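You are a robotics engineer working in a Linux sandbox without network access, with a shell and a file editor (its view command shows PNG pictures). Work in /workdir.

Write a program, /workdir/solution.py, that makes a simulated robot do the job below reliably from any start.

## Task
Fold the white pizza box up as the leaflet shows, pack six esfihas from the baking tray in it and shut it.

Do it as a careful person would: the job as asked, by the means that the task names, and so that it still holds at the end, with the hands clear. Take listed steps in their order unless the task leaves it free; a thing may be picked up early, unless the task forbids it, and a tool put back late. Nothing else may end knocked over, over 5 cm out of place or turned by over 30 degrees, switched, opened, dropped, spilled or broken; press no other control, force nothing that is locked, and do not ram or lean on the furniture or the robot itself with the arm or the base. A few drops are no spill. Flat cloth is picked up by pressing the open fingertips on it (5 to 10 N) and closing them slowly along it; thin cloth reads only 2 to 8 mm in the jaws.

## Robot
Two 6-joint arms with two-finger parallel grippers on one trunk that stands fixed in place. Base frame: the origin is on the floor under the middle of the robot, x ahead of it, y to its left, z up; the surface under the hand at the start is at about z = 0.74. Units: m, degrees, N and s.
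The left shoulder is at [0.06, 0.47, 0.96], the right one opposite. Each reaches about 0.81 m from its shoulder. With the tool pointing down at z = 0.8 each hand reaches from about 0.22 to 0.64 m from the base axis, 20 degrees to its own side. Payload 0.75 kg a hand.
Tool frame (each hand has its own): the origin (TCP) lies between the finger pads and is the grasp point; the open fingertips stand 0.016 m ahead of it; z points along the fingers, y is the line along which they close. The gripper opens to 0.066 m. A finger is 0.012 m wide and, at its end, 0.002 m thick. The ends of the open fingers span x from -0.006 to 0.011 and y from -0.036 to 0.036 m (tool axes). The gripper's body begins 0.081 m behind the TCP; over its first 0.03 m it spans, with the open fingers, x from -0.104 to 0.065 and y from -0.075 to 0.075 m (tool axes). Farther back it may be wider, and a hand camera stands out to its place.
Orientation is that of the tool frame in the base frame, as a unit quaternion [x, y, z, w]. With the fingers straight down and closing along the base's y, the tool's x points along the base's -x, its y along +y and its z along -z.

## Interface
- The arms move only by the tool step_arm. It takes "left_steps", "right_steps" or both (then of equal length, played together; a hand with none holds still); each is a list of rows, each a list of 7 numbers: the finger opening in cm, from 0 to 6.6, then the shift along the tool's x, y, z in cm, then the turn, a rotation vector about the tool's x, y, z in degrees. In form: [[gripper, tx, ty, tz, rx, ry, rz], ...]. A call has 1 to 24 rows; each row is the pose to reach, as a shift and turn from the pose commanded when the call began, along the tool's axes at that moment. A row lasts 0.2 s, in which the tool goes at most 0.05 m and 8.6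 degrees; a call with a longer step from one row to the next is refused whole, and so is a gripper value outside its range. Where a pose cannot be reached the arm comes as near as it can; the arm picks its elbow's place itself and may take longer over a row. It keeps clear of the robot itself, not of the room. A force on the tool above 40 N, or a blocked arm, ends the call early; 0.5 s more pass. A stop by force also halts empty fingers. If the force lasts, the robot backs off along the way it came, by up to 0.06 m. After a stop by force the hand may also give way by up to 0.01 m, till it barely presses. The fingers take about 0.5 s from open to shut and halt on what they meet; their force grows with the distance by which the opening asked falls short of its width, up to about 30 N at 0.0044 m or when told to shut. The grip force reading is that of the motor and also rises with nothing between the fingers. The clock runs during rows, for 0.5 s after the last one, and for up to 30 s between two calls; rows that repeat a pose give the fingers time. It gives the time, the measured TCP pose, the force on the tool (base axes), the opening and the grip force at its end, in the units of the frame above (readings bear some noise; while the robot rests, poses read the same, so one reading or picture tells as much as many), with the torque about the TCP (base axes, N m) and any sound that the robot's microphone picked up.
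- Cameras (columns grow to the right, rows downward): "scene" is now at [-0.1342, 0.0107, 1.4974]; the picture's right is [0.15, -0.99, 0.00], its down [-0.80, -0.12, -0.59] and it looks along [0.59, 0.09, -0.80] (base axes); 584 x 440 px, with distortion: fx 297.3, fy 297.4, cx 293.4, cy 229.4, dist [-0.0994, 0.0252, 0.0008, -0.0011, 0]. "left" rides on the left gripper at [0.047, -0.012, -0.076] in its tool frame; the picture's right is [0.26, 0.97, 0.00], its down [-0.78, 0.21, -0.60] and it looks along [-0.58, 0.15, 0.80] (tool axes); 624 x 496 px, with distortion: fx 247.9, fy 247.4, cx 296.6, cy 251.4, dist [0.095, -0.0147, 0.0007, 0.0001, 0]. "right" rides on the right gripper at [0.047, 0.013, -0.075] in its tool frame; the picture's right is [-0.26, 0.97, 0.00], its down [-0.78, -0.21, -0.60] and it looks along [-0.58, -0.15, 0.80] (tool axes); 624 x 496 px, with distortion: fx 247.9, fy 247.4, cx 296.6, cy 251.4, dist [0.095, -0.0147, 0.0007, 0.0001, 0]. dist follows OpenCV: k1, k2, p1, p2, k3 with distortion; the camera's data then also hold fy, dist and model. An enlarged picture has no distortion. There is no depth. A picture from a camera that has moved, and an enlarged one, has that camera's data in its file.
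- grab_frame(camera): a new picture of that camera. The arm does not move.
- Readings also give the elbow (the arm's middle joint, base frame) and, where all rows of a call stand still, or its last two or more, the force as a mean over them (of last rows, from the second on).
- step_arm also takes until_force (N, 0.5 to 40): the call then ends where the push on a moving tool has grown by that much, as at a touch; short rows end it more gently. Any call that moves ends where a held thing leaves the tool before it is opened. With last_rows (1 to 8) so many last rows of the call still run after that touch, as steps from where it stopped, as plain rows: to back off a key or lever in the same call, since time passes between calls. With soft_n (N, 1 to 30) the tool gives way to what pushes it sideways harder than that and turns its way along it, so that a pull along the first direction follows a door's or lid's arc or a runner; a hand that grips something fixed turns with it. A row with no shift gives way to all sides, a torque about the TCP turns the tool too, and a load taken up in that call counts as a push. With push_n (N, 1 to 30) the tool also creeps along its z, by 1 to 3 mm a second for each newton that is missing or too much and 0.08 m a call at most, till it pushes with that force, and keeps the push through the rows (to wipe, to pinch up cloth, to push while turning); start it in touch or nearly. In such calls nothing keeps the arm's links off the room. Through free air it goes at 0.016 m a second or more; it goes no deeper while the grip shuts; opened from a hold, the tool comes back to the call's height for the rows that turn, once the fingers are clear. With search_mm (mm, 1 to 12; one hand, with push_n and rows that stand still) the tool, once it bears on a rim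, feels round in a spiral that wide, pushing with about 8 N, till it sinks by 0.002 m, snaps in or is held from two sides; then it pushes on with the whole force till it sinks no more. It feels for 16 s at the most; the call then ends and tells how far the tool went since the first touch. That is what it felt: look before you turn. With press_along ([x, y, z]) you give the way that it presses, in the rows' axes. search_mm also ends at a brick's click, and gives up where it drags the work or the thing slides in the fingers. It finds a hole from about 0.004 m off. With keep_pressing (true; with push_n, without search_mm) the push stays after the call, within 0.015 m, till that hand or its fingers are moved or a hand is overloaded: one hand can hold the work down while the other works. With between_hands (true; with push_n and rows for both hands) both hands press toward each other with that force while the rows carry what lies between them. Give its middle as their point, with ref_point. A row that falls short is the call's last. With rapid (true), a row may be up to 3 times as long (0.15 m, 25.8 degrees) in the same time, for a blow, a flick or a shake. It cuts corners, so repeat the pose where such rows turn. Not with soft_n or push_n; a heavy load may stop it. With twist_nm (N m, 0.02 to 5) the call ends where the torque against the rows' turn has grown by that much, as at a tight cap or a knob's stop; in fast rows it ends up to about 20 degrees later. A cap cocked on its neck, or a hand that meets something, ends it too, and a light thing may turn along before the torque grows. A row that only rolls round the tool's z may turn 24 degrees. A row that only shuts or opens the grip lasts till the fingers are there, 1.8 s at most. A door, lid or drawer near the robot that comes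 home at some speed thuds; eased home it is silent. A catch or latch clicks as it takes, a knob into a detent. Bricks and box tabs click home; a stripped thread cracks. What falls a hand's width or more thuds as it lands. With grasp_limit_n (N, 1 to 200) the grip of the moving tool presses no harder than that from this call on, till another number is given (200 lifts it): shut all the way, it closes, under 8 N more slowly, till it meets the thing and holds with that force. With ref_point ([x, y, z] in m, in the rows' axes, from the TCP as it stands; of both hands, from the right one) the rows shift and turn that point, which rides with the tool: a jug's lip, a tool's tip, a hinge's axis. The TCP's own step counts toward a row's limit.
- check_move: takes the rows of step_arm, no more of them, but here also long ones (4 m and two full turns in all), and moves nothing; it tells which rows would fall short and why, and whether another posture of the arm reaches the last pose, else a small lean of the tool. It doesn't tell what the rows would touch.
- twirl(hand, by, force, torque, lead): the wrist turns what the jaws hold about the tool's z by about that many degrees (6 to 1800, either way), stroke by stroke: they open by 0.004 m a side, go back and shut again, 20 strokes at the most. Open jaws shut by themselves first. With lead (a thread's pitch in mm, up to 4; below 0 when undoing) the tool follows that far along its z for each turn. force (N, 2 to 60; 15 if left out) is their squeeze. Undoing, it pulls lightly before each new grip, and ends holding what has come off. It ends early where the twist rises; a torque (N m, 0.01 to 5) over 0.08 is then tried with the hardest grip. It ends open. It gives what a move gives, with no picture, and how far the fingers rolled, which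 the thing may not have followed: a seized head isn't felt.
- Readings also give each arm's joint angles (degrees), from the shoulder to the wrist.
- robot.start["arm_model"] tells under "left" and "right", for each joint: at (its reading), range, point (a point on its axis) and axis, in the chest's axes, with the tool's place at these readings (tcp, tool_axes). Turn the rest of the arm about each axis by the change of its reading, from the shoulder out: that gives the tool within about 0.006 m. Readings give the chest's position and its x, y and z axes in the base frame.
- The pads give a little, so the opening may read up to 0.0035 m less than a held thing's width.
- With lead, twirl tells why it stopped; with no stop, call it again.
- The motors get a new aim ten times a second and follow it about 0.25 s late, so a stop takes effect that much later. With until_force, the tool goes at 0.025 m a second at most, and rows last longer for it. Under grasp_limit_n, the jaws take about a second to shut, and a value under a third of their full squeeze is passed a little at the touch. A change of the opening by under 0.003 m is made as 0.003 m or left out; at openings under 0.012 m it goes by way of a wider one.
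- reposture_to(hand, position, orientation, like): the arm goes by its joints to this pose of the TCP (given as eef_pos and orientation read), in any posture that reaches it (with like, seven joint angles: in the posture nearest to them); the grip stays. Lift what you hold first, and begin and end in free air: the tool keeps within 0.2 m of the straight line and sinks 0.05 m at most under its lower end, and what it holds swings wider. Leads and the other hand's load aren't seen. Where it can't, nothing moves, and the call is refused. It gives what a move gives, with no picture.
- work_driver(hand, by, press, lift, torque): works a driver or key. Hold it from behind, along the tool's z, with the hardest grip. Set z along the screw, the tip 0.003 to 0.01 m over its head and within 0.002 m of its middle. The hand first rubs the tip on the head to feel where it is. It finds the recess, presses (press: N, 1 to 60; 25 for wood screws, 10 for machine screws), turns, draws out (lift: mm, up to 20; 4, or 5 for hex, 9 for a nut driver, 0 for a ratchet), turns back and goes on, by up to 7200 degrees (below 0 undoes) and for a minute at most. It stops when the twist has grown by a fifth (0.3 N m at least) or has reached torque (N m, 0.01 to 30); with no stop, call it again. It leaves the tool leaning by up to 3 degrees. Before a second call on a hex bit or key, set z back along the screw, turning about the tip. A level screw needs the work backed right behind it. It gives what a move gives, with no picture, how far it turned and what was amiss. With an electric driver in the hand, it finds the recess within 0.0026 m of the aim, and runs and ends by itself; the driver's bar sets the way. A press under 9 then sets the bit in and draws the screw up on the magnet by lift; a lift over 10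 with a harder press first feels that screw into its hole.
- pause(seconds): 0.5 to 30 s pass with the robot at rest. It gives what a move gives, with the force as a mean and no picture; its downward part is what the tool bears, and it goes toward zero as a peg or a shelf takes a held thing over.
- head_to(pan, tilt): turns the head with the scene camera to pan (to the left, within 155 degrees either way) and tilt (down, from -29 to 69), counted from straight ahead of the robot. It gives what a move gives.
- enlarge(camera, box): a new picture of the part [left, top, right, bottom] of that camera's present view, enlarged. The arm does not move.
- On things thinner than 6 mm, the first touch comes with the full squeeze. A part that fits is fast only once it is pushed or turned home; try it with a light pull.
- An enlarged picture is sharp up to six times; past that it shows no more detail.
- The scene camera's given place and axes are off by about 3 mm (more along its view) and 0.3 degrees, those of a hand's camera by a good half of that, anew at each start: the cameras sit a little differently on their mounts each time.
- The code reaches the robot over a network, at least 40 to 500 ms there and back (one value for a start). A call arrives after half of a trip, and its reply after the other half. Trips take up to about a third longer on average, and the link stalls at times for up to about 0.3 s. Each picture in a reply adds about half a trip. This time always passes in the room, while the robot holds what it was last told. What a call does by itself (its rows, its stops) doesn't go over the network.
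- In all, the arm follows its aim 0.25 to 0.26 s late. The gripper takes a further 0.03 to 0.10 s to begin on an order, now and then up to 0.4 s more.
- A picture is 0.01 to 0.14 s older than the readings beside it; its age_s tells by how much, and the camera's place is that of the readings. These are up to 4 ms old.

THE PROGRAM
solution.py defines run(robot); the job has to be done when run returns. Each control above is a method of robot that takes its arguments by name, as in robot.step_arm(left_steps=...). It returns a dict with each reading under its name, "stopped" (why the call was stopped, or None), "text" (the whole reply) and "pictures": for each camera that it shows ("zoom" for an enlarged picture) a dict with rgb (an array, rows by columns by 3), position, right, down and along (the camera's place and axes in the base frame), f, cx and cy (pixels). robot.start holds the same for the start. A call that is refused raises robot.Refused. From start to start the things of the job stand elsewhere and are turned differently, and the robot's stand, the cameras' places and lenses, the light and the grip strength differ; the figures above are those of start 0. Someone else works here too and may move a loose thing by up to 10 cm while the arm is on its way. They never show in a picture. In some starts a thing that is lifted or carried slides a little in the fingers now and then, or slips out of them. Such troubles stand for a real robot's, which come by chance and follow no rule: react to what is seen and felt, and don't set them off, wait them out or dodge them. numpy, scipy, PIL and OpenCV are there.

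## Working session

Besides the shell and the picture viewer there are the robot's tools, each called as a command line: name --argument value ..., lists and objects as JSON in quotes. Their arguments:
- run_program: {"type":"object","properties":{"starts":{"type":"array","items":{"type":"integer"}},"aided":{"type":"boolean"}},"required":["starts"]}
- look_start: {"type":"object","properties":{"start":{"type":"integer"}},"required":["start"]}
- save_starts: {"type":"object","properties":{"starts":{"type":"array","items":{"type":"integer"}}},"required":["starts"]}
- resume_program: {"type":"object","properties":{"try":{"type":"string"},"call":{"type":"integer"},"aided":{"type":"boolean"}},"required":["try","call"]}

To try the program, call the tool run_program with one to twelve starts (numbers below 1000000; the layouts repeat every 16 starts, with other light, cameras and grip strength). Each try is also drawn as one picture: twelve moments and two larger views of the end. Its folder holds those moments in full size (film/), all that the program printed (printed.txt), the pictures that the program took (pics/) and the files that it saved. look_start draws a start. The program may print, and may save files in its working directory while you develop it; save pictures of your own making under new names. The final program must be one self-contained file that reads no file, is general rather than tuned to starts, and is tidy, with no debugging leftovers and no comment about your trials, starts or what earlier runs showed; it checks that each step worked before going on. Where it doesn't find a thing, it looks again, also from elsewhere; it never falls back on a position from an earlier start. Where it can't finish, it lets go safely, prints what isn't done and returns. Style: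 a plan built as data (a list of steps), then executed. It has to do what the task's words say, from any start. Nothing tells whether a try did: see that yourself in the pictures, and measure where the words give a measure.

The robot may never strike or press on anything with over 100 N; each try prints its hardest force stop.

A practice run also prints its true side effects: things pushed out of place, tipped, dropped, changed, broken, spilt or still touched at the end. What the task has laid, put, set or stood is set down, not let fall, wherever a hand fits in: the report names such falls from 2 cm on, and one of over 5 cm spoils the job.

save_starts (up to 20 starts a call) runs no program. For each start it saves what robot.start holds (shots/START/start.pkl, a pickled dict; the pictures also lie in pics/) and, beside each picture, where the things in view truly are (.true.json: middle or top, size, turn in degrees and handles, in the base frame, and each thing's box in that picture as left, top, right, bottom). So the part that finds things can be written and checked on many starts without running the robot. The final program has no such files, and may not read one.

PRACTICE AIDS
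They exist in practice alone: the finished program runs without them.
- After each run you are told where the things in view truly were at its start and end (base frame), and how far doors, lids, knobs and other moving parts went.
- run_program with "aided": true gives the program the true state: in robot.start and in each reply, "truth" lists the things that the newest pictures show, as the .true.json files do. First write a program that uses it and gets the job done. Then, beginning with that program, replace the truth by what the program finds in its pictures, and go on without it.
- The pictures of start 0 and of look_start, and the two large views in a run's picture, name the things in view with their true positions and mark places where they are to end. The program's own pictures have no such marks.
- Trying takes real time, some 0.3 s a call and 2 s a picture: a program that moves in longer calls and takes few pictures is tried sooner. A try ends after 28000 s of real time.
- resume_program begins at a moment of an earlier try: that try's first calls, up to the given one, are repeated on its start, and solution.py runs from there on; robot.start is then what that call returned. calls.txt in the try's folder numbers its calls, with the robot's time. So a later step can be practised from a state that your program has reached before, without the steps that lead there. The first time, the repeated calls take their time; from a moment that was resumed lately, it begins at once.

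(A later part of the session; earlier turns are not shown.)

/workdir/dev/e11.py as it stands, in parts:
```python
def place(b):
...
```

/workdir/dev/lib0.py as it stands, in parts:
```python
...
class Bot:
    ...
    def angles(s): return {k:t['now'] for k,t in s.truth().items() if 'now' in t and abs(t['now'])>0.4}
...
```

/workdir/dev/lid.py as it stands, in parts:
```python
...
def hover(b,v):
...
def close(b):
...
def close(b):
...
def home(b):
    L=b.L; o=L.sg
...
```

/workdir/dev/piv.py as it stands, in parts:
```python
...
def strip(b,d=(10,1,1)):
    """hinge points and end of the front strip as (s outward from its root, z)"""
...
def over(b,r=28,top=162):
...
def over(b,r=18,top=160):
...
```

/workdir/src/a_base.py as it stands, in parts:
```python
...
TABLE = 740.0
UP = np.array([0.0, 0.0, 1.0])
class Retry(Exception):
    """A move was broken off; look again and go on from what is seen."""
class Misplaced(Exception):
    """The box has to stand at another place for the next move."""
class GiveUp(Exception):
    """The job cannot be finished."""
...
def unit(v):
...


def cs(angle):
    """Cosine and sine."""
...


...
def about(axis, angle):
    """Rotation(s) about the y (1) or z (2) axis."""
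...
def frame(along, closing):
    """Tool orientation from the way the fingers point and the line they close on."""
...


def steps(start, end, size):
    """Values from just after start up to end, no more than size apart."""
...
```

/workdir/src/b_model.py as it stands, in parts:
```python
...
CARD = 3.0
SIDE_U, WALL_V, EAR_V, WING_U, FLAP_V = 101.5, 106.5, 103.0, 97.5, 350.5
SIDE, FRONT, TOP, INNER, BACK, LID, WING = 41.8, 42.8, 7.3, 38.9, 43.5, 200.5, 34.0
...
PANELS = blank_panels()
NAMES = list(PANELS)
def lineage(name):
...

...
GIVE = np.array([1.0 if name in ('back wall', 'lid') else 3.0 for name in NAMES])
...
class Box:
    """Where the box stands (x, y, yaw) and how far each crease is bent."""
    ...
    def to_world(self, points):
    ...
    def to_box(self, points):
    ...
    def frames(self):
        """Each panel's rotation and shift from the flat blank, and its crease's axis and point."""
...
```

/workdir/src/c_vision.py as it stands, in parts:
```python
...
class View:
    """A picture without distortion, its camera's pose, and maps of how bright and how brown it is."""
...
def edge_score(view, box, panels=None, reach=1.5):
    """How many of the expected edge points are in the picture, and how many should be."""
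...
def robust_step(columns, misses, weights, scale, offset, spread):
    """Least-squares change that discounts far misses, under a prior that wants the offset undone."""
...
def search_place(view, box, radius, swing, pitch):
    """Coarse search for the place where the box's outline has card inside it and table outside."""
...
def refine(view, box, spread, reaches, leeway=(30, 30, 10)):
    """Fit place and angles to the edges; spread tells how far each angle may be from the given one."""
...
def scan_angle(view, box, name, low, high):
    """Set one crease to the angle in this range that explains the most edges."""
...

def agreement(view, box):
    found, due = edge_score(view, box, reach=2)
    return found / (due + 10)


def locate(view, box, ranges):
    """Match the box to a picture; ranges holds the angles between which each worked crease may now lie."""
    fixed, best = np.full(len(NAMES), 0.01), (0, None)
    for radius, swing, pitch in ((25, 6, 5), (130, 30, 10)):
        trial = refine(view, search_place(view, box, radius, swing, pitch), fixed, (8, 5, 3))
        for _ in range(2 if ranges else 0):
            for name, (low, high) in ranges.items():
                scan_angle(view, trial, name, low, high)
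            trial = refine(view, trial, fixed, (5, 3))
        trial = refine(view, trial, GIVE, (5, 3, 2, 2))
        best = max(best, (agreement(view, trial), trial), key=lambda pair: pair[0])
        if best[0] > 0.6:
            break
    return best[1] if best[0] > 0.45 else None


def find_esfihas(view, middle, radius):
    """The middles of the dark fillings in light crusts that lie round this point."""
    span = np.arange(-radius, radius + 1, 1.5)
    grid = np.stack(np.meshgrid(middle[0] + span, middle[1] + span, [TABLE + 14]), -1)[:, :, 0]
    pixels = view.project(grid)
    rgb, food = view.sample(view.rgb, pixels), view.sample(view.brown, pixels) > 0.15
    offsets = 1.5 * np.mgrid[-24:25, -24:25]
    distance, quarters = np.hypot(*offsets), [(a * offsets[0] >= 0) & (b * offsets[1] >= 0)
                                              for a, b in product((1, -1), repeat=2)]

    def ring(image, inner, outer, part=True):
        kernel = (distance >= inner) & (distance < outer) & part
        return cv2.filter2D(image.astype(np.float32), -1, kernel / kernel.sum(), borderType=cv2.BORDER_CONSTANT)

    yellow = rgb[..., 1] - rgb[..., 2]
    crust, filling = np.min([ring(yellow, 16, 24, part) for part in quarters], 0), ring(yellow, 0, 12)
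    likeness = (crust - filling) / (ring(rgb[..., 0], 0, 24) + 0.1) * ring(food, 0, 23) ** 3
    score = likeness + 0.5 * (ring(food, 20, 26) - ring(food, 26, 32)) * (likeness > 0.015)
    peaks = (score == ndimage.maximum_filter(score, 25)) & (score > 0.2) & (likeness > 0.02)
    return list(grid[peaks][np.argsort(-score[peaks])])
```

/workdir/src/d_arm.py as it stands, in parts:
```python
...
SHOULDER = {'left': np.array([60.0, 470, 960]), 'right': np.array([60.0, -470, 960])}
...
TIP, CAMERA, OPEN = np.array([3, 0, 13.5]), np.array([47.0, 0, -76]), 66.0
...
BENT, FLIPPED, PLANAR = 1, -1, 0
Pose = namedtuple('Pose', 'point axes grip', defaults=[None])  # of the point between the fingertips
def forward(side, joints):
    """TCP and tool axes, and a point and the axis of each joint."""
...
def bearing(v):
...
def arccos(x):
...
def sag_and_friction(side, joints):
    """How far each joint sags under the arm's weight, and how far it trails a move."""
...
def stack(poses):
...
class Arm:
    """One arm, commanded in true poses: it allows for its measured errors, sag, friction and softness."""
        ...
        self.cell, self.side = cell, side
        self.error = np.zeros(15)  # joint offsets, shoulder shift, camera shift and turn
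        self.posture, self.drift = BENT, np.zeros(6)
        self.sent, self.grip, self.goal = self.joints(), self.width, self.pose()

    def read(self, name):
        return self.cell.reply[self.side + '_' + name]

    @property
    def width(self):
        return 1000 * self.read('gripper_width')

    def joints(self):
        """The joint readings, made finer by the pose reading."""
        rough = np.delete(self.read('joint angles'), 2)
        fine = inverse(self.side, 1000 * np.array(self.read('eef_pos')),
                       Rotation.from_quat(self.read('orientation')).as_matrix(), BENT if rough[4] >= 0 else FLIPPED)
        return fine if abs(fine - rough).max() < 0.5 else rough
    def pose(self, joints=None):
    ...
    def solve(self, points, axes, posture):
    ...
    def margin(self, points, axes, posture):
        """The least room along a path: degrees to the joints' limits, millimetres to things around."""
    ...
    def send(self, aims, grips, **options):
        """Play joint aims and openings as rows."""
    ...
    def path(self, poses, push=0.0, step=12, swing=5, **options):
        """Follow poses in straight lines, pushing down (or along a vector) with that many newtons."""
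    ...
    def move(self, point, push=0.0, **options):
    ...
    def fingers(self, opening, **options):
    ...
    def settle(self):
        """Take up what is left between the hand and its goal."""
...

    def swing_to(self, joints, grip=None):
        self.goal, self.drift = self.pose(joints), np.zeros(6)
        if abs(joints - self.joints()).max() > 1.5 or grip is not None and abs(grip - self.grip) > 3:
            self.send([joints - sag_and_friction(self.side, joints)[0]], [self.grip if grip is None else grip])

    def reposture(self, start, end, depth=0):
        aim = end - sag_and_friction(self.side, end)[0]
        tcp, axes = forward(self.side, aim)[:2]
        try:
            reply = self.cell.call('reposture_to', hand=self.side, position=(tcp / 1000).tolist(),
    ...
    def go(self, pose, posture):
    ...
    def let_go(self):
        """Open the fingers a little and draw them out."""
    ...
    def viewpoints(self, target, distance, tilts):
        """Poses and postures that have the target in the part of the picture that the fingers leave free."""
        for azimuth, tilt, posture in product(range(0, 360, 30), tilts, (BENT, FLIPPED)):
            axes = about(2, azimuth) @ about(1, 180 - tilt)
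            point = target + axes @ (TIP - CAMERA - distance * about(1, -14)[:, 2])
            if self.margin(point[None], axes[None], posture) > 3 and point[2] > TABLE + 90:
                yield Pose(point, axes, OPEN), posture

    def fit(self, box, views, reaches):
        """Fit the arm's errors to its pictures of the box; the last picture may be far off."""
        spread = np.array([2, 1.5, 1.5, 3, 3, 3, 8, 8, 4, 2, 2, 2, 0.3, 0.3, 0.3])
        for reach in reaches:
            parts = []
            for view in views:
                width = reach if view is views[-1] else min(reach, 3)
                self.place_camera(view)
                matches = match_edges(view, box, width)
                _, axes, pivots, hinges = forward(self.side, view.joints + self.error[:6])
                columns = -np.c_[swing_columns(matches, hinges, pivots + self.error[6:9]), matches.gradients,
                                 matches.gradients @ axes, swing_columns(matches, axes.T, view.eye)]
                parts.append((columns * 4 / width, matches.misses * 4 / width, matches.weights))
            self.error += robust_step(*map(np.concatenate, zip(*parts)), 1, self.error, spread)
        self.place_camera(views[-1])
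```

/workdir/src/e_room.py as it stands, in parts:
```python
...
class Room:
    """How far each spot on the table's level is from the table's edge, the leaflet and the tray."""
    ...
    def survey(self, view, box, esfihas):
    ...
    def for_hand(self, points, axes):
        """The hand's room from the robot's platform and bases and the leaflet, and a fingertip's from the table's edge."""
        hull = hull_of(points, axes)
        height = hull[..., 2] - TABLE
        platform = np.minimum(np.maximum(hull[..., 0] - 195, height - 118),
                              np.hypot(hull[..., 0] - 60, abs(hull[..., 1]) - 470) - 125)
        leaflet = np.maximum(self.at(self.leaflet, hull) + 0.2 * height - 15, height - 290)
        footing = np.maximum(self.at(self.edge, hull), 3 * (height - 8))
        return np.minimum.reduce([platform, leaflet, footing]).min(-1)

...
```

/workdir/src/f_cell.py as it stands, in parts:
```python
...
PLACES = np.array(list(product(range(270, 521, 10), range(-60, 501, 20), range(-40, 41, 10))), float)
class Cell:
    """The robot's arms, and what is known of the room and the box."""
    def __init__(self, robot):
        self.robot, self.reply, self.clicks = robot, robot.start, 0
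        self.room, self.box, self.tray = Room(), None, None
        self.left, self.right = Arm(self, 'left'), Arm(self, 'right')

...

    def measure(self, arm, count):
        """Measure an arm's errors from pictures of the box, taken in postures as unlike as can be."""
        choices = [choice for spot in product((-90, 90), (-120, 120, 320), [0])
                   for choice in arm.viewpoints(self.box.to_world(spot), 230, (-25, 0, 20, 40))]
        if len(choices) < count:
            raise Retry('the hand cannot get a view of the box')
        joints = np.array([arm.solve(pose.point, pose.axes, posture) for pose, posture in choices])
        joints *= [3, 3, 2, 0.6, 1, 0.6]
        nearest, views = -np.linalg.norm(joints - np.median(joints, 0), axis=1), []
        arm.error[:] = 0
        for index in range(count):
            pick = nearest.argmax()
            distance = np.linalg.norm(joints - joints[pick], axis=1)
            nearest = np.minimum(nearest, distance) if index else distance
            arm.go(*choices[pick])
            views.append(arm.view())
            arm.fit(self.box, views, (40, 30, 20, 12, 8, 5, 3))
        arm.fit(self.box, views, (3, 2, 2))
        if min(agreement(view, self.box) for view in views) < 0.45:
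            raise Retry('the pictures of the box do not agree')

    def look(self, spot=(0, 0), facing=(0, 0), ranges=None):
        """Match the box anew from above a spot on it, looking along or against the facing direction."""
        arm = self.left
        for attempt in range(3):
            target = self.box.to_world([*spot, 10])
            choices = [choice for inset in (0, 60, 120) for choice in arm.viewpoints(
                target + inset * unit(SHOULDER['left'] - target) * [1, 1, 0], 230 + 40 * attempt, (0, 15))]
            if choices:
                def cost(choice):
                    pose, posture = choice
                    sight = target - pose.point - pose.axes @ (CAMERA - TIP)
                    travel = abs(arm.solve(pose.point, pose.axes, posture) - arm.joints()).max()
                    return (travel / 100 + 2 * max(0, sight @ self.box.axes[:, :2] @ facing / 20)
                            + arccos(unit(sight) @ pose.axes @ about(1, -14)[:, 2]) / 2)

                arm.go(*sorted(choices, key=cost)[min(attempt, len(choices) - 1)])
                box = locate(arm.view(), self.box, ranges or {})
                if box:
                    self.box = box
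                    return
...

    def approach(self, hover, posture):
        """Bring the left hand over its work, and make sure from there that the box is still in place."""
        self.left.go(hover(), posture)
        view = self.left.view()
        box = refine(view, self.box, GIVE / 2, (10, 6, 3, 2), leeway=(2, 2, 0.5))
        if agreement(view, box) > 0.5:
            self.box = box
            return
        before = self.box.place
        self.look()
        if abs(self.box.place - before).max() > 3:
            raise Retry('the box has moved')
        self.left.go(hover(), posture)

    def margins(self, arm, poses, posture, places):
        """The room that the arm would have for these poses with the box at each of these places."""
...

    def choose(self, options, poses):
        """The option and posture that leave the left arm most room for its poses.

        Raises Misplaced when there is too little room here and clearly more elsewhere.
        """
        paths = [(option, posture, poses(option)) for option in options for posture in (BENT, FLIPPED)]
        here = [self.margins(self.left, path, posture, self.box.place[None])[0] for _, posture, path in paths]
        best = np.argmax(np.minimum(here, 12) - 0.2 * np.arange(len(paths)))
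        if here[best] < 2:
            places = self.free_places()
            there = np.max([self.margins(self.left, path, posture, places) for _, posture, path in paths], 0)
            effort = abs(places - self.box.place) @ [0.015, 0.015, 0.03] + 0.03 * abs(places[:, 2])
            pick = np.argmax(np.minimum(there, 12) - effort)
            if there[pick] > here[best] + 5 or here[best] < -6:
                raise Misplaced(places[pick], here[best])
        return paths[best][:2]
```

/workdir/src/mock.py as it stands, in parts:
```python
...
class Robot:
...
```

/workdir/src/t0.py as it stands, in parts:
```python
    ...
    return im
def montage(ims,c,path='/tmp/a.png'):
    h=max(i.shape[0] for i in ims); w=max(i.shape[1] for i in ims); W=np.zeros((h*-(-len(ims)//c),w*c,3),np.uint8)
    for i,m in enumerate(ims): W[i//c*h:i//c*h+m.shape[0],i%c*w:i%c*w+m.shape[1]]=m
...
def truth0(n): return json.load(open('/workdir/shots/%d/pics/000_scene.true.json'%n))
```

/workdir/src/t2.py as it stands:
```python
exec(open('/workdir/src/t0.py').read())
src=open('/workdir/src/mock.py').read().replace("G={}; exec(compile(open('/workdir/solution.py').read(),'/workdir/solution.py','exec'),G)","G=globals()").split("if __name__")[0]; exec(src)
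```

```bash
cd /workdir/src; cat > g_fold.py <<'EOF'
# ---------------------------------------------------------------- folding

INSIDE, OUTSIDE = -1, 1  # the finger toward the box's middle, and the one beyond the crease
LENGTH = {'side': SIDE, 'front ear': 54.7, 'back ear': 49.8, 'wing': WING, 'flap': 34.5}


def length_of(name):
    return next(length for part, length in LENGTH.items() if name.endswith(part))


class Crease:
    """The upright plane across a crease, at one spot along it.

    In it s runs outward from the crease and z up from the table. The hand leans
    inward by a positive angle; sign tells which of its fingers is the outside one.
    """

    def __init__(self, cell, name, along, sign):
        self.cell, self.name, self.sign = cell, name, sign
        self.out = np.array([*PANELS[name].out, 0.0])
        self.spot = np.where(self.out, [*PANELS[name].hinge, 0], [along, along, 0])

    def at(self, s, z, lean, gap, finger=0, grip=None):
        """The pose with one fingertip, or the point between the two, at (s, z)."""
        out, (cos, sin) = self.cell.box.axes @ self.out, cs(lean)
        across = out * cos + UP * sin
        point = self.cell.box.to_world(self.spot) + out * s + UP * z - finger * across * gap / 2
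        return Pose(point, frame(out * sin - UP * cos, across * self.sign), gap if grip is None else grip)

    def astride(self, angle, radius, grip=0):
        """The pose with the fingers along a flap that stands at this angle."""
        return self.at(*radius * cs(angle) + (0, CARD / 2), angle - 90, grip)

    def arc(self, start, end, radius):
        return [self.astride(angle, radius) for angle in steps(start, end, 7)]

    def tip(self, finger):
        """Where a fingertip is now."""
        arm, box = self.cell.left, self.cell.box
        point, axes, _ = arm.pose()
        point = box.to_box(point + finger * self.sign * axes[:, 1] * arm.width / 2) - self.spot
        return point @ self.out, point[2]

    def touch(self, pose, push):
        """Come down on the table or the card, and count heights from what is felt."""
        self.spot[2] += self.cell.left.touch(pose, push)

    def edge(self, name=None):
        """Where the underside of a flap's free edge is."""
        name, box = name or self.name, self.cell.box
        panel, index = PANELS[name], NAMES.index(name)
        reach = INNER if name == 'inner wall' else length_of(name)
        point = np.where(self.out, [*panel.hinge, 0], [*self.spot[:2], 0]) + self.out * reach
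        R, t = box.frames()[:2]
        point = box.to_box(R[index] @ point + t[index]) - self.spot
        return np.array([point @ self.out, point[2]])

    def fork(self, edge, lean, depth):
        """Poses that bring the outside finger under a raised edge and the other over it, and how deep."""
        cos, sin = cs(-lean)
        depth = min(depth, (edge[1] - 2) / cos)
        s, z = edge - depth * np.array([sin, cos])
        gap = np.clip((edge[1] - z + 11) / sin, 28, 62)
        way = (edge[0] + 16, edge[1] + 40), (edge[0] + 14, z + 6), (edge[0] + 4, z), (s, z)
        return [self.at(*point, lean, gap, OUTSIDE) for point in way], depth


def creases(cell, name, spots):
    return [Crease(cell, name, along, sign) for along in spots for sign in (1, -1)]


def slide_in(arm, way):
    """Follow the poses of a fork, slowly where it is close."""
    arm.path(way[1:2])
    arm.settle()
    arm.path(way[2:], step=6)


def pry(cell, options, edge, press, squeeze, leans, bump=0, short=9, later=lambda crease: []):
    """Lift a lying flap: squeeze its edge toward a fingertip pressed on the card behind it, and lean inward."""
    arm = cell.left
    crease = cell.begin(options, lambda c: [c.at(edge + 7, 60, -7, OPEN, OUTSIDE), c.at(edge + 7, 0, -7, OPEN, OUTSIDE)]
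                        + [c.at(edge - OPEN, 3, lean, 58, INSIDE) for lean in steps(0, leans[-1], 8)] + later(c))
    arm.path([crease.at(edge + 7, 20, -7, OPEN, OUTSIDE)])
    crease.touch(crease.at(edge + 7, 0, -7, OPEN, OUTSIDE), 1)
    arm.path([crease.at(edge - bump, 0, -7, OPEN, OUTSIDE)], 2, step=4)
    arm.path([crease.at(crease.tip(OUTSIDE)[0], 0, -1.5, OPEN, OUTSIDE)], press)
    anchor = crease.tip(INSIDE)[0]
    arm.fingers(OPEN - short - 3, grasp_limit_n=squeeze)
    for lean in leans:
        arm.path([crease.at(anchor, 3, lean, arm.width - 1, INSIDE, arm.width - short)], press, swing=4)
        if arm.read('gripper_force') < 1:
            break
    anchor, gap = crease.tip(INSIDE)[0], arm.width
    arm.goal = crease.at(anchor, 3, lean, gap, INSIDE)
    arm.path([arm.goal, crease.at(anchor, 3, lean - 10, min(OPEN, gap + 15), INSIDE)], 5, grasp_limit_n=200)
    arm.path([crease.at(anchor - 2, 12, lean - 15, OPEN, INSIDE), crease.at(anchor - 2, 60, lean / 3, OPEN, INSIDE)])


def lift_ear(cell, *ears):
    for ear in ears:
        options = creases(cell, ear, [PANELS[ear].hinge[0]])
        try:
            return pry(cell, options, length_of(ear) * cs(cell.box[ear])[0], 16, 4, (18, 34), bump=3)
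        except Misplaced:
            if ear == ears[-1]:
                raise


def lever_side(cell, side):
    """Pry a side by the raised edge of its back ear, at a place that also suits the next moves."""
    def later(crease):
        return Crease(cell, side, 60, crease.sign).arc(65, 142, 7)

    pry(cell, creases(cell, side, [135]), 40, 20, 12, (12, 24, 36), bump=1, later=later)


def pry_side(cell, side):
    edge = cs(cell.box[side]) @ (SIDE, CARD / 2)
    pry(cell, creases(cell, side, (60, 0, -60)), edge, 20, 10, (12, 24, 36, 46), short=7)


def release(arm, crease, start, angle, radius):
    """Bring a pinched flap back to where it will stay, open and draw out."""
    arm.path(crease.arc(start, angle, radius), 3, swing=8)
    arm.path([crease.astride(angle, radius, 16)])
    arm.path([crease.astride(angle, 65, 16)])


def bite_side(cell, side):
    """Take a half raised side between the fingers and turn it well past upright."""
    arm, (cos, sin) = cell.left, cs(cell.box[side])
    inner = np.array([8 * cos - 1.5 * sin, 1.5 + 8 * sin + 1.5 * cos])
    edge = np.array([SIDE * cos + 1.5 * sin, 1.5 + SIDE * sin - 1.5 * cos])
    across, back = cs(-20), cs(70)
    gap, depth = (edge - inner) @ across, (edge - inner) @ back
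    middle = inner + across * gap / 2

    def entry(crease):
        return [crease.at(*middle + back * rise, -20, gap + slack)
                for rise, slack in ((depth + 30, 18), (depth + 8, 18), (0, 12), (0, 0))]

    crease = cell.begin(creases(cell, side, (60, 0, -60)), lambda c: entry(c) + c.arc(70, 140, 7))
    slide_in(arm, entry(crease))
    arm.path([crease.astride(70, SIDE - depth)], 5, step=3)
    arm.path(crease.arc(70, 140, 7), 8, swing=8)
    release(arm, crease, 140, 78, 7)


def draw_over(cell, name, spots, anchor, top):
    """Bend a standing flap almost flat: one fingertip stands on the card inside, the other draws the flap over."""
    arm, start, length = cell.left, cell.box[name], length_of(name)
    foot, reach, leans, gaps = np.array([-anchor, 3.0]), length - 12, [], []
    for angle in np.r_[start, steps(start, top, 6)]:
        along = cs(angle)
        root = 1.5 * along[::-1] * [1, -1] + (0, 1.5) - foot
        if angle <= 135:
            lean = min(45, 0.95 * (angle - start))
            gap = (root + length * along) @ cs(lean)
            reach = min(length - 10, (gap * cs(lean) - root) @ along)
        else:
            lean, gap = min(45, bearing(root + reach * along)), np.linalg.norm(root + reach * along)
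            reach -= 0.8
        leans.append(lean)
        gaps.append(min(OPEN, gap))

    def stroke(crease):
        return [crease.at(*foot, lean, gap, INSIDE, gap - 4) for lean, gap in zip(leans, gaps)]

    crease = cell.begin(creases(cell, name, spots), lambda c: [c.at(-anchor, 75, 0, OPEN, INSIDE)] + stroke(c))
    arm.path([crease.at(-anchor, 15, 0, OPEN, INSIDE)])
    crease.touch(crease.at(*foot, 0, OPEN, INSIDE), 2)
    arm.path([crease.at(*foot, 0, OPEN, INSIDE)], 18)
    arm.path(stroke(crease), 18, swing=8)
    s, gaps = crease.tip(INSIDE)[0], np.linspace(arm.width + 4, OPEN, 8)
    arm.path([crease.at(s, 3, lean, gap, INSIDE) for lean, gap in zip((30, 35, 35, 30, 22, 14, 6, 0), gaps)], 11, swing=8)
    arm.path([crease.at(s + 4, 15, 0, OPEN, INSIDE), crease.at(s + 4, 60, 0, OPEN, INSIDE)])


def roll_ear(cell, ear, top, radius, height, rest):
    """Pinch an ear of a standing side from above and roll it inward."""
    arm, panel, start = cell.left, PANELS[ear], cell.box[ear]
    across = np.array([np.sign(panel.hinge[0]), 0, 0])

    def at(crease, angle, height, grip):
        box, (cos, sin) = cell.box, cs(min(87, max(80, cell.box[panel.parent]) + angle / 4))
        upright, inward = across * cos + UP * sin, UP * cos - across * sin
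        cos, sin = cs(angle)
        point = across * SIDE_U + crease.out * EAR_V + upright * height + (crease.out * cos + inward * sin) * radius
        return Pose(box.to_world(point + UP * CARD / 2),
                    box.axes @ frame(-upright, (inward * cos - crease.out * sin) * crease.sign), grip)

    def arc(crease, first, last):
        return [at(crease, angle, height, 0) for angle in steps(first, last, 10)]

    crease = cell.begin(creases(cell, ear, [across[0] * 80]), lambda c: [at(c, start, 70, 32)] + arc(c, start, top))
    arm.path([at(crease, start, height, 32)])
    arm.fingers(0)
    arm.path(arc(crease, start, top), 10, swing=8)
    arm.path(arc(crease, top, rest), 5, swing=8)
    arm.path([at(crease, rest, height, 16)])
    arm.path([at(crease, rest, 68, 16)])


def rock(cell, wall, top):
    """Start a lying wall's crease: pinch a folded ear and rock the box up on that wall."""
    arm = cell.left

    def at(crease, angle, grip=0, height=11):
        cos, sin = cs(angle)
        return crease.at(height * sin - 3.5 * cos, 1.5 + height * cos + 3.5 * sin, -angle, grip)

    def arc(crease, start, end):
        return [at(crease, angle) for angle in steps(start, end, 8)]

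    crease = cell.begin(creases(cell, wall, (-76, 76)), lambda c: [c.at(0, 72, 0, 30)] + arc(c, 0, top))
    arm.path([crease.at(0, 17, 0, 30)])
    arm.path([at(crease, 0, 0, 15)])
    arm.path([at(crease, 0)], 8)
    arm.path(arc(crease, 0, top), 8)
    arm.path(arc(crease, top, 0), 3)
    arm.path([at(crease, 0, 20, 14)])
    arm.path([crease.at(0, 75, 0, 20)])


def bend_tab(cell, name, spots, top, rest):
    """Fork a flap of the hovering lid, pinch it and turn it up."""
    arm = cell.left

    def poses(crease):
        way, depth = crease.fork(crease.edge(), -36, 26)
        return way + crease.arc(54, top, length_of(name) - depth)

    crease = cell.begin(creases(cell, name, spots), poses)
    way, depth = crease.fork(crease.edge(), -36, 26)
    radius = length_of(name) - depth
    slide_in(arm, way)
    arm.path([crease.astride(54, radius)], 2, step=4)
    arm.path(crease.arc(54, top, radius), 5, swing=8)
    release(arm, crease, top, rest, radius)


# ---------------------------------------------------------------- the double front wall

STRIP = 'front wall', 'wall top', 'inner wall'


def slopes(box):
    """The angles of the strip's three panels to the table."""
    return np.cumsum([box[name] for name in STRIP])


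def on_strip(crease, angles, radius, grip=0):
    """The pose with the fingers along the inner wall, that far from its crease, for these slopes of the strip."""
    point = cs(np.array(angles, float)) @ (FRONT, TOP, radius) + (0, CARD / 2)
    return crease.at(*point, angles[2] - 90, grip)


def raise_strip(cell):
    """Fork the strip's raised edge and swing the whole strip up by it."""
    arm = cell.left

    def swing(crease):
        return [on_strip(crease, (t - 28, t - 14, t), 16) for t in np.linspace(50, 105, 9)]

    crease = cell.begin(creases(cell, 'front wall', [0]), lambda c: c.fork(c.edge('inner wall'), -48, 23)[0] + swing(c))
    slide_in(arm, crease.fork(crease.edge('inner wall'), -48, 23)[0])
    arm.path([on_strip(crease, (20, 31, 42), 16)], step=4)
    arm.path(swing(crease), swing=8)
    arm.path([on_strip(crease, (0.8 * t - 4, 0.9 * t - 2, t), 16) for t in np.linspace(95, 42, 8)], swing=8)
    arm.path([on_strip(crease, (30, 36, 42), 16, 22)])
    arm.path([on_strip(crease, (30, 36, 42), 60, 22)])


def raise_wall(cell):
    """Slide the fingers down the strip to the front wall and turn that past upright."""
    arm, back = cell.left, cs(42)
    deep = FRONT * cs(cell.box['front wall']) + (0, CARD / 2) - back * (FRONT - 28) + 3 * cs(-48)

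    def entry(crease):
        return [crease.at(*deep + back * rise, -48, gap) for rise, gap in ((95, 30), (70, 30), (30, 22), (0, 18))]

    crease = cell.begin(creases(cell, 'front wall', [0]), lambda c: entry(c) + c.arc(42, 103, 28))
    slide_in(arm, entry(crease))
    arm.path([crease.astride(42, 28)], 3, step=4)
    arm.path(crease.arc(42, 103, 28), 5, swing=8)
    arm.path(crease.arc(103, 62, 28), 2, swing=8)
    arm.path([crease.astride(62, 28, 16)])
    arm.path([crease.astride(60, 72, 18), crease.astride(60, 105, 18)])


def roll_strip(cell):
    """Roll the inner wall over by a pinch, get one finger to each side of the double wall and clamp it."""
    arm, start = cell.left, slopes(cell.box)

    def roll(crease):
        walls = [(start[0] + 0.25 * (t - start[2]), t) for t in np.linspace(start[2] + 8, 160, 13)]
        return [on_strip(crease, (wall, 0.4 * wall + 0.6 * t, t), 18) for wall, t in walls]

    crease = cell.begin(creases(cell, 'front wall', [0]), lambda c: [on_strip(c, start, 65, 24)] + roll(c)
                        + [c.at(-19, 49, -20, 44, INSIDE), c.at(-24, 4, 8, 30, INSIDE)])
    arm.path([on_strip(crease, start, 18, 18)])
    arm.path([on_strip(crease, start, 18)])
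    arm.path(roll(crease), 5, swing=8)
    # The upper finger holds the inner wall down while the other comes out from under it and takes its place.
    s, z = crease.tip(OUTSIDE)
    arm.path([crease.at(*pose, OUTSIDE) for pose in ((s, z - 1, 70, 8), (s - 2, z - 2, 62, 18), (s - 4, 49, 48, 28),
                                                     (s - 6, 49, 30, 30), (s - 6, 49, -6, 30))], 8, step=4, swing=7)
    arm.path([crease.at(s - 6, 49, -6, 2, OUTSIDE)], 8)
    arm.path([crease.at(s - 8, 49, 28, gap, INSIDE) for gap in range(2, 45, 6)], 8)
    arm.path([crease.at(s - 8, 49, -20, 44, INSIDE)], 8)
    clamp_strip(cell, crease, s - 8)


def clamp_strip(cell, crease, s):
    """From a fingertip on top of the inner wall: push that down, then squeeze it against the front wall."""
    arm = cell.left
    arm.path([crease.at(s, 46, -20, 14 - s, INSIDE), crease.at(-21, 38, -12, 28, INSIDE),
              crease.at(-25, 28, 0, 28, INSIDE)], 6, step=4)
    arm.path([crease.at(-26, 16, 0, 29, INSIDE), crease.at(-26, 7, 0, 28, INSIDE),
              crease.at(-24, 4, 0, 25, INSIDE, 22)], 5, step=4)
    # The leaning pad lifts the inner wall's edge, so that its tabs ride over the base to their slots.
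    arm.path([crease.at(-24, 4, 8, 30.5, INSIDE, 27)], 4, swing=2)
    arm.path([crease.at(-17, 5, 8, 23, INSIDE, 18)], step=2)
    arm.path([crease.at(-8, 6.2, 8, 15.3, INSIDE, 5)], step=2)
    s, z = crease.tip(INSIDE)
    for sink, push, squeeze in ((4, 6, 14), (6, 10, 14), (7, 10, 8), (7, 10, 5)):
        arm.path([crease.at(s, z - sink, 8, 10, INSIDE, 0)], push, grasp_limit_n=squeeze)
    arm.fingers(20, grasp_limit_n=200)
    arm.fingers(40)
    arm.move(arm.goal.point + 80 * UP)


def press_strip(cell):
    """Press the wall top with both fingertips until the tabs click home."""
    arm = cell.left

    def at(crease, z):
        return Pose(cell.box.to_world((0, -99, z)), frame(-UP, cell.box.axes[:, 0] * crease.sign), 40)

    crease = cell.begin(creases(cell, 'front wall', [0]), lambda c: [at(c, 95), at(c, 44)])
    arm.path([at(crease, 57)])
    arm.settle()
    for push, z in ((3, 47), (6, 46), (10, 45), (15, 44)):
        arm.path([at(crease, z)], push)
    arm.path([at(crease, 99)])


EOF
cat > h_move.py <<'EOF'
# ---------------------------------------------------------------- moving the box

EARS = [name for name in NAMES if name.endswith('ear')]


def grip_on(crease):
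    """The poses that take the box by this flap; the last one pinches it."""
    angle = crease.cell.box[crease.name]
    if angle >= 60:
        return [crease.astride(angle, 70, 32), crease.astride(angle, 17, 32), crease.astride(angle, 17)]
    way, depth = crease.fork(crease.edge(), -42, 26)
    return way + [crease.astride(48, length_of(crease.name) - depth - 4)]


def move_box(cell, place):
    """Drag the box toward a place by a raised side or ear; with none in reach, raise an ear."""
    arm, box = cell.left, cell.box
    ears = [ear for ear in EARS if box[PANELS[ear].parent] < 8]
    holds = [crease for side in ('far side', 'near side') if box[side] > 14
             for crease in creases(cell, side, (0, 50, -50))]
    lying = [crease for ear in ears for crease in creases(cell, ear, [PANELS[ear].hinge[0]])]
    shares = np.linspace(0, 1, 11)[:, None]

    def worth(choice):
        crease, posture = choice
        raised = box[crease.name] > 14
        poses = grip_on(crease) if raised else [crease.at(60, 8, -42, 28, OUTSIDE), crease.astride(48, 24),
                                                crease.at(-16, 3, 34, 58, INSIDE), crease.at(57, 0, -7, OPEN, OUTSIDE)]
        room = np.minimum.accumulate(cell.margins(arm, poses, posture, box.place + shares * (place - box.place)))
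        reach = (room > 0).sum()
        return reach + 0.1 * min(room[max(reach, 1) - 1], 10) + 3 * raised * (reach > 2) + (box[crease.name] >= 60), reach

    crease, posture = max(product(holds + lying, (BENT, FLIPPED)), key=worth)
    reach = worth((crease, posture))[1]
    if reach < 2:
        raise Retry('the box cannot be moved where it is needed')
    if box[crease.name] <= 14:
        lift_ear(cell, crease.name)
        return {crease.name: (0, 45)}
    cell.approach(crease, lambda: grip_on(crease)[0], posture)
    way, start = grip_on(crease), cell.box
    slide_in(arm, way[:-1])
    arm.path(way[-1:], step=4)
    arm.fingers(0)
    carried = []
    for share in shares[:reach]:
        cell.box = Box(start.place + share * (place - start.place), start.angles)
        carried.append(grip_on(crease)[-1])
    arm.path([pose._replace(point=pose.point + 3 * UP) for pose in carried] + carried[-1:], step=20)
    arm.path(grip_on(crease)[-2::-1], step=15)
    return {}


EOF
python - <<'EOF'
import re
s=open('f_cell.py').read()
s=s.replace('''    def approach(self, hover, posture):
        """Bring the left hand over its work, and make sure from there that the box is still in place."""
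''','''    def approach(self, crease, hover, posture):
        """Bring the left hand over its work, and make sure from there that the box is still in place."""
        self.focus = crease
''')
s=s.replace('''        return paths[best][:2]
''','''        return paths[best][:2]

    def begin(self, options, poses):
        """Choose among creases for a move with these poses, and bring the hand to the first pose."""
        crease, posture = self.choose(options, poses)
        self.approach(crease, lambda: poses(crease)[0], posture)
        return crease
''')
s=s.replace("self.room, self.box, self.tray = Room(), None, None","self.room, self.box, self.tray, self.focus = Room(), None, None, None")
s=s.replace("raise Misplaced(places[pick], here[best])","raise Misplaced(places[pick])")
open('f_cell.py','w').write(s)
EOF
```

```text
(no output)
```

```bash
cd /workdir/src; python - <<'EOF'
s=open('g_fold.py').read()
a=s.index("def lift_ear"); b=s.index("def lever_side")
s=s[:a]+'''def lift_ear(cell, ear, **options):
    edge = length_of(ear) * cs(cell.box[ear])[0]
    pry(cell, creases(cell, ear, [PANELS[ear].hinge[0]]), edge, 16, 4, (18, 34), bump=3, **options)


'''+s[b:]
s=s.replace("short=9, later=lambda crease: []):","short=9, later=lambda crease: [], movable=True):")
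s=s.replace("for lean in steps(0, leans[-1], 8)] + later(c))","for lean in steps(0, leans[-1], 8)] + later(c), movable)")
open('g_fold.py','w').write(s)
s=open('h_move.py').read()
s=s.replace("""        lift_ear(cell, crease.name)
        return {crease.name: (0, 45)}
""","""        return lift_ear(cell, crease.name, movable=False)
""").replace("    return {}\n","")
open('h_move.py','w').write(s)
s=open('f_cell.py').read()
s=s.replace("def choose(self, options, poses):","def choose(self, options, poses, movable):").replace("if here[best] < 2:","if here[best] < 2 and movable:")
s=s.replace("def begin(self, options, poses):","def begin(self, options, poses, movable=True):").replace("self.choose(options, poses)","self.choose(options, poses, movable)")
a=s.index("    def measure"); b=s.index("    def approach")
s=s[:a]+'''    def measure(self, arm, count):
        """Measure an arm's errors from pictures of the box, taken in postures as unlike as can be, and a touch."""
        choices = [choice for spot in product((-90, 90), (-120, 120, 320), [0])
                   for choice in arm.viewpoints(self.box.to_world(spot), 230, (-25, 0, 20, 40))]
        if len(choices) < count:
            raise Retry('the hand cannot get a view of the box')
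        joints = np.array([arm.solve(pose.point, pose.axes, posture) for pose, posture in choices])
        joints *= [3, 3, 2, 0.6, 1, 0.6]
        nearest, views = -np.linalg.norm(joints - np.median(joints, 0), axis=1), []
        arm.error[:] = 0
        for index in range(count):
            pick = nearest.argmax()
            distance = np.linalg.norm(joints - joints[pick], axis=1)
            nearest = np.minimum(nearest, distance) if index else distance
            arm.go(*choices[pick])
            views.append(arm.view())
            arm.fit(self.box, views, (40, 30, 20, 12, 8, 5, 3))
        arm.fit(self.box, views, (3, 2, 2))
        if min(agreement(view, self.box) for view in views) < 0.45:
            raise Retry('the pictures of the box do not agree')
        spots = [Pose(self.box.to_world((u, v, CARD)), about(2, azimuth) @ about(1, 180), 40)
                 for u, v, azimuth in product((0, -60, 60), (0, 60), (0, -45))]
        spot = max(spots, key=lambda pose: min(12, arm.margin(*stack([pose]), BENT)))
        arm.go(spot._replace(point=spot.point + 40 * UP), BENT)
        arm.touch(spot, 2)
        arm.fit(self.box, views, (3, 2, 2), touched=arm.joints())
        arm.move(spot.point + 40 * UP)

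    def look(self, expected=None):
        """Match the box anew from above the crease last worked, which may now have the expected angles."""
        arm, focus = self.left, self.focus
        spot, facing = (focus.spot * [1, 1, 0], focus.out) if focus else (np.zeros(3), np.zeros(3))
        for attempt in range(3):
            target = self.box.to_world(spot + 10 * UP)
            choices = [choice for inset in (0, 60, 120) for choice in arm.viewpoints(
                target + inset * unit(SHOULDER['left'] - target) * [1, 1, 0], 230 + 40 * attempt, (0, 15))]
            if choices:
                def cost(choice):
                    pose, posture = choice
                    sight = target - pose.point - pose.axes @ (CAMERA - TIP)
                    travel = abs(arm.solve(pose.point, pose.axes, posture) - arm.joints()).max()
                    return (travel / 100 + max(0, sight @ self.box.axes @ facing / 10)
                            + arccos(unit(sight) @ pose.axes @ about(1, -14)[:, 2]) / 2)

                arm.go(*sorted(choices, key=cost)[min(attempt, len(choices) - 1)])
                box = locate(arm.view(), self.box, focus and focus.name, expected or {})
                if box:
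                    self.box, self.focus = box, None
                    return
            if attempt:
                self.survey()
        raise Retry('the box is not seen')

'''+s[b:]
s=s.replace('''        self.focus = crease
        self.left.go(hover(), posture)
        view = self.left.view()
        box = refine(view, self.box, GIVE / 2, (10, 6, 3, 2), leeway=(2, 2, 0.5))
        if agreement(view, box) > 0.5:
            self.box = box
            return
        before = self.box.place
        self.look()
        if abs(self.box.place - before).max() > 3:
            raise Retry('the box has moved')
        self.left.go(hover(), posture)
''','''        self.left.go(hover(), posture)
        view = self.left.view()
        box = refine(view, self.box, GIVE / 2, (10, 6, 3, 2), leeway=(2, 2, 0.5))
        if agreement(view, box) > 0.5:
            self.box = box
        else:
            before, self.focus = self.box.place, crease
            self.look()
            if abs(self.box.place - before).max() > 3:
                raise Retry('the box has moved')
            self.left.go(hover(), posture)
        self.focus = crease
''')
open('f_cell.py','w').write(s)

s=open('c_vision.py').read()
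a=s.index("\ndef agreement"); b=s.index("def find_esfihas")
s=s[:a]+'''def agreement(view, box):
    found, due = edge_score(view, box, reach=2)
    return found / (due + 10)


def locate(view, box, worked, expected):
    """Match the box to a picture, after a crease has been worked and may now have the expected angles."""
    fixed, best = np.full(len(NAMES), 0.01), (0, None)
    guesses = [box.bent(expected)] + [box] * bool(expected)
    loose = [name for name in NAMES if worked in lineage(name)[:1 if worked == 'back wall' else 3] or name in expected]
    for radius, swing, pitch in ((25, 6, 5), (130, 30, 10)):
        for guess in guesses:
            trial = refine(view, search_place(view, guess, radius, swing, pitch), fixed, (8, 5, 3))
            for span in (120, 12) if loose else ():
                for name in loose:
                    scan_angle(view, trial, name, max(-8, trial[name] - span), min(126, trial[name] + span))
                trial = refine(view, trial, fixed, (5, 3))
            trial = refine(view, trial, GIVE, (5, 3, 2, 2))
            best = max(best, (agreement(view, trial), trial), key=lambda pair: pair[0])
        if best[0] > 0.6:
            break
    return best[1] if best[0] > 0.45 else None


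'''+s[b:]
open('c_vision.py','w').write(s)

s=open('b_model.py').read()
s=s.replace('''    @property
    def origin''','''    def bent(self, angles):
        """A copy with these creases at other angles."""
        return Box(self.place, [angles.get(name, angle) for name, angle in zip(NAMES, self.angles)])

    @property
    def origin''')
open('b_model.py','w').write(s)

s=open('d_arm.py').read()
s=s.replace("def fit(self, box, views, reaches):","def fit(self, box, views, reaches, touched=None):")
s=s.replace('''"""Fit the arm's errors to its pictures of the box; the last picture may be far off."""''','''"""Fit the arm's errors to its pictures of the box, the last maybe far off, and its joints on touching it."""''')
s=s.replace('''            self.error += robust_step(''','''            if touched is not None:
                tip, (pivots, hinges) = self.pose(touched).point, forward(self.side, touched + self.error[:6])[2:]
                row = np.r_[np.radians(np.cross(hinges, tip - pivots)[:, 2]), UP, np.zeros(6)]
                parts.append((row[None] / 10, [(tip[2] - TABLE - CARD - 1) / 10], [1e5]))
            self.error += robust_step(''')
s=s.replace('''            if self.margin(point[None], axes[None], posture) > 3 and point[2] > TABLE + 90:
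''','''            if (point[2] > TABLE + 90 and self.cell.room.for_hand(point, axes) > 20
                    and self.margin(point[None], axes[None], posture) > 3):
''')
s=s.replace('''            self.send([joints - sag_and_friction(self.side, joints)[0]], [self.grip if grip is None else grip])
''','''            try:
                self.send([joints - sag_and_friction(self.side, joints)[0]], [self.grip if grip is None else grip])
            except Retry as stop:
                if str(stop) != 'out of reach':
                    raise
''')
s=s.replace('''    def swing_to(self, joints, grip=None):
''','''    def swing_to(self, joints, grip=None):
        """Go by the joints through free air, as near as the arm can come."""
''')
open('d_arm.py','w').write(s)
s=open('e_room.py').read()
s=s.replace("height - 118),","height - 135),")
open('e_room.py','w').write(s)
EOF
cat > p_plan.py <<'EOF'
# ---------------------------------------------------------------- the plan

# A step is done once one of the creases in `goal` has that angle; `expected` is what its move should leave.
Step = namedtuple('Step', 'goal move arguments expected')
Stage = namedtuple('Stage', 'title steps')


def side_steps(which):
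    side, ear = which + ' side', which + ' back ear'
    return [Step({ear: 15, side: 14}, lift_ear, [ear], {ear: 22}),
            Step({side: 14}, lever_side, [side], {side: 20}),
            Step({side: 32}, pry_side, [side], {side: 40}),
            Step({side: 60}, bite_side, [side], {side: 73}),
            Step({side: 79}, draw_over, [side, (30, 0, -30), 45, 162], {side: 84})]


def ear_steps(which):
    front, back = which + ' front ear', which + ' back ear'
    return [Step({front: 70}, roll_ear, [front, 148, 36, 18, 85], {front: 76}),
            Step({back: 81}, roll_ear, [back, 162, 40, 22, 95], {back: 86})]


def strip(*angles):
    return dict(zip(STRIP, angles))


def wing_steps(which):
    wing = which + ' wing'
    return [Step({wing: 45}, bend_tab, [wing, (280, 250), 126, 75], {wing: 65}),
            Step({wing: 85}, draw_over, [wing, (280, 250), 38, 170], {wing: 90})]


PLAN = [
    Stage('fold the sides up', side_steps('far') + side_steps('near')),
    Stage('fold the four ears in', ear_steps('near') + ear_steps('far')),
    Stage('fold the front wall up and roll it over the ears', [
        Step({'front wall': 9}, rock, ['front wall', 44], {'front wall': 16}),
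        Step({'front wall': 22}, raise_strip, [], strip(26, 8, 7)),
        Step({'front wall': 42}, raise_wall, [], strip(49, 8, 8)),
        Step({'front wall': 84}, roll_strip, [], strip(90, 73, 106)),
        Step({'wall top': 83}, press_strip, [], strip(89, 88, 92))]),
    Stage('raise the back wall and the lid', [Step({'back wall': 7}, rock, ['back wall', 46], {'back wall': 11})]),
    Stage('fold the wings and the flap in', wing_steps('far') + wing_steps('near')
          + [Step({'flap': 50}, bend_tab, ['flap', [0], 116, 75], {'flap': 58})]),
]


def attempt(cell, step):
    """Make one move of a step, or move the box for it, and look at what came of it; True if it was the step's own."""
    expected, own = {}, False
    try:
        try:
            step.move(cell, *step.arguments)
            expected, own = step.expected, True
        except Misplaced as need:
            move_box(cell, need.args[0])
    except Retry as reason:
        print('again:', reason)
        cell.left.let_go()
    cell.look(expected)
    return own


def work(cell, stage):
    """Go on with the first step of a stage that is not done, until all are."""
    spent = [0] * len(stage.steps)
    while True:
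        pending = [k for k, step in enumerate(stage.steps)
                   if not any(cell.box[name] >= angle for name, angle in step.goal.items())]
        if not pending:
            return
        if spent[pending[0]] >= 10:
            raise GiveUp(stage.title)
        spent[pending[0]] += 3 if attempt(cell, stage.steps[pending[0]]) else 1


def run(robot):
    cell = Cell(robot)
    cell.survey()
    cell.measure(cell.left, 8)
    for stage in PLAN:
        work(cell, stage)
EOF
cat > t4.py <<'EOF'
"""Offline planner test: moves succeed, looks give the nominal outcome."""
exec(open('/workdir/src/t2.py').read())
def trial(n):
    r=Robot(n); cell=Cell(r); T=[t for t in truth0(n)['things']]; b=[t for t in T if t['name']=='white pizza box'][0]
    view=View(r.start['pictures']['scene']); cell.box=Box((b['centre'][0]*1000,b['centre'][1]*1000,b['yaw']))
    es=[e for e in find_esfihas(view,(450,-150),330) if abs(cell.box.to_box(e)[:2]).max()>110]; cell.room.survey(view,cell.box,es); cell.tray=np.median(es,0); cell.es=es
    out=[]
    def look(expected=None):
        if cell.focus and cell.focus.name.endswith('ear') and cell.box[cell.focus.name]<5 and not expected: expected={cell.focus.name:22}; out.append('pry:'+cell.focus.name)
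        elif not expected: out.append('->(%.0f,%.0f,%.0f)'%tuple(cell.box.place))
        cell.box=cell.box.bent(expected or {}); cell.focus=None
    def approach(crease,hover,posture): cell.left.go(hover(),posture); cell.focus=crease
    ch=cell.choose
    def choose(o,p,m):
        c,post=ch(o,p,m); out.append('%s%+.0f'%(''.join(w[0] for w in c.name.split()),cell.margins(cell.left,p(c),post,cell.box.place[None])[0])); return c,post
    cell.look=look; cell.approach=approach; cell.choose=choose
    Arm.settle=lambda s:0
    def touch(s,pose,push): s.path([pose]); return 0
    Arm.touch=touch
    try:
        for stage in PLAN: work(cell,stage); out.append('|')
    except GiveUp as e: out.append('GIVEUP %s'%e)
    print(n,b['centre'][:2],b['yaw'],' '.join(out),r.n); return cell
if __name__=='__main__':
    for n in map(int,sys.argv[1:]): trial(n)
EOF
time python t4.py 6 7 5
```

```text
again: the box cannot be moved where it is needed
again: the box cannot be moved where it is needed
again: the box cannot be moved where it is needed
again: the box cannot be moved where it is needed
again: the box cannot be moved where it is needed
again: the box cannot be moved where it is needed
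again: the box cannot be moved where it is needed
6 [0.413, 0.142] 1.0 nbe+11 pry:near back ear ->(388,141,1) ->(382,141,1) ->(382,141,1) ->(382,141,1) ->(382,141,1) ->(382,141,1) ->(382,141,1) ->(382,141,1) ->(382,141,1) GIVEUP fold the sides up 37
again: the box cannot be moved where it is needed
again: the box cannot be moved where it is needed
again: the box cannot be moved where it is needed
again: the box cannot be moved where it is needed
again: the box cannot be moved where it is needed
again: the box cannot be moved where it is needed
again: the box cannot be moved where it is needed
again: the box cannot be moved where it is needed
again: the box cannot be moved where it is needed
again: the box cannot be moved where it is needed
7 [0.38, 0.38] -2.0 ->(380,380,-2) ->(380,380,-2) ->(380,380,-2) ->(380,380,-2) ->(380,380,-2) ->(380,380,-2) ->(380,380,-2) ->(380,380,-2) ->(380,380,-2) ->(380,380,-2) GIVEUP fold the sides up 10Traceback (most recent call last):
  File "/workdir/src/p_plan.py", line 53, in attempt
    step.move(cell, *step.arguments)
    ~~~~~~~~~^^^^^^^^^^^^^^^^^^^^^^^
  File "/workdir/src/g_fold.py", line 110, in lever_side
    pry(cell, creases(cell, side, [135]), 40, 20, 12, (12, 24, 36), bump=1, later=later)
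    ~~~^^^^^^^^^^^^^^^^^^^^^^^^^^^^^^^^^^^^^^^^^^^^^^^^^^^^^^^^^^^^^^^^^^^^^^^^^^^^^^^^^
  File "/workdir/src/g_fold.py", line 82, in pry
    crease = cell.begin(options, lambda c: [c.at(edge + 7, 60, -7, OPEN, OUTSIDE), c.at(edge + 7, 0, -7, OPEN, OUTSIDE)]
                        + [c.at(edge - OPEN, 3, lean, 58, INSIDE) for lean in steps(0, leans[-1], 8)] + later(c), movable)
  File "/workdir/src/f_cell.py", line 142, in begin
    crease, posture = self.choose(options, poses, movable)
                      ~~~~~~~~~~~^^^^^^^^^^^^^^^^^^^^^^^^^
  File "/workdir/src/t4.py", line 15, in choose
    c,post=ch(o,p,m); out.append('%s%+.0f'%(''.join(w[0] for w in c.name.split()),cell.margins(cell.left,p(c),post,cell.box.place[None])[0])); return c,post
           ~~^^^^^^^
  File "/workdir/src/f_cell.py", line 137, in choose
    raise Misplaced(places[pick])
Misplaced: [410. 440. -40.]

During handling of the above exception, another exception occurred:

Traceback (most recent call last):
  File "/workdir/src/t4.py", line 25, in <module>
    for n in map(int,sys.argv[1:]): trial(n)
                                    ~~~~~^^^
  File "/workdir/src/t4.py", line 21, in trial
    for stage in PLAN: work(cell,stage); out.append('|')
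                       ~~~~^^^^^^^^^^^^
  File "/workdir/src/p_plan.py", line 74, in work
    spent[pending[0]] += 3 if attempt(cell, stage.steps[pending[0]]) else 1
                              ~~~~~~~^^^^^^^^^^^^^^^^^^^^^^^^^^^^^^^
  File "/workdir/src/p_plan.py", line 56, in attempt
    move_box(cell, need.args[0])
    ~~~~~~~~^^^^^^^^^^^^^^^^^^^^
  File "/workdir/src/h_move.py", line 41, in move_box
    slide_in(arm, way[:-1])
    ~~~~~~~~^^^^^^^^^^^^^^^
  File "/workdir/src/g_fold.py", line 76, in slide_in
    arm.path(way[2:], step=6)
    ~~~~~~~~^^^^^^^^^^^^^^^^^
  File "/workdir/src/d_arm.py", line 169, in path
    if abs(np.diff([before] + targets, axis=0)).max() > 60 or min(q[2] for q in targets) < 15:
       ~~~~~~~~~~~~~~~~~~~~~~~~~~~~~~~~~~~~~~~~~~~~^^
ValueError: zero-size array to reduction operation maximum which has no identity

real	0m5.387s
user	0m5.228s
sys	0m0.623s
```

```bash
cd /workdir/src; cat > t5.py <<'EOF'
exec(open('/workdir/src/t2.py').read())
class Got(Exception): pass
def envelope(cell,move,args):
    def choose(o,p,m): raise Got(o,p)
    cell.choose=choose
    try: move(cell,*args)
    except Got as g: return g.args
def opmap(cell,o,p,places): return np.max([cell.margins(cell.left,p(c),post,places) for c in o for post in (1,-1)],0)
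def show(maps,titles,shape):
    ims=[]
    for m,t in zip(maps,titles):
        m=m.reshape(shape); row=[]
        for k in range(shape[2]):
            a=m[::-1,::-1,k]; im=np.zeros(a.shape+(3,),np.uint8); im[a>-5]=(90,0,0); im[a>0]=(200,120,0); im[a>3]=(200,200,0); im[a>8]=(0,220,0); im=cv2.resize(im,(a.shape[1]*4,a.shape[0]*2),interpolation=0); im[:,-1]=255; im[-1]=255; row.append(im)
        im=np.hstack(row); cv2.putText(im,t,(2,10),0,0.35,(255,255,255),1); ims.append(im)
    Image.fromarray(np.vstack(ims)).save('/tmp/a.png')
if __name__=='__main__':
    cell=Cell(Robot(6)); cell.room.leaflet[:]=999; cell.box=Box((400,200,0)); maps=[];titles=[]
    for stage in PLAN:
        for st in stage.steps:
            o,p=envelope(cell,st.move,st.arguments)
            if st.move not in(press_strip,raise_wall): maps.append(opmap(cell,o,p,PLACES)); titles.append(st.move.__name__+' '+o[0].name)
            cell.box=cell.box.bent(st.expected)
            if st.move is lift_ear:
                o=creases(cell,st.arguments[0],[PANELS[st.arguments[0]].hinge[0]]); maps.append(opmap(cell,o,grip_on,PLACES)); titles.append('carry')
    show(maps,titles,(26,29,9))
EOF
python t5.py
```

```text
(no output)
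```

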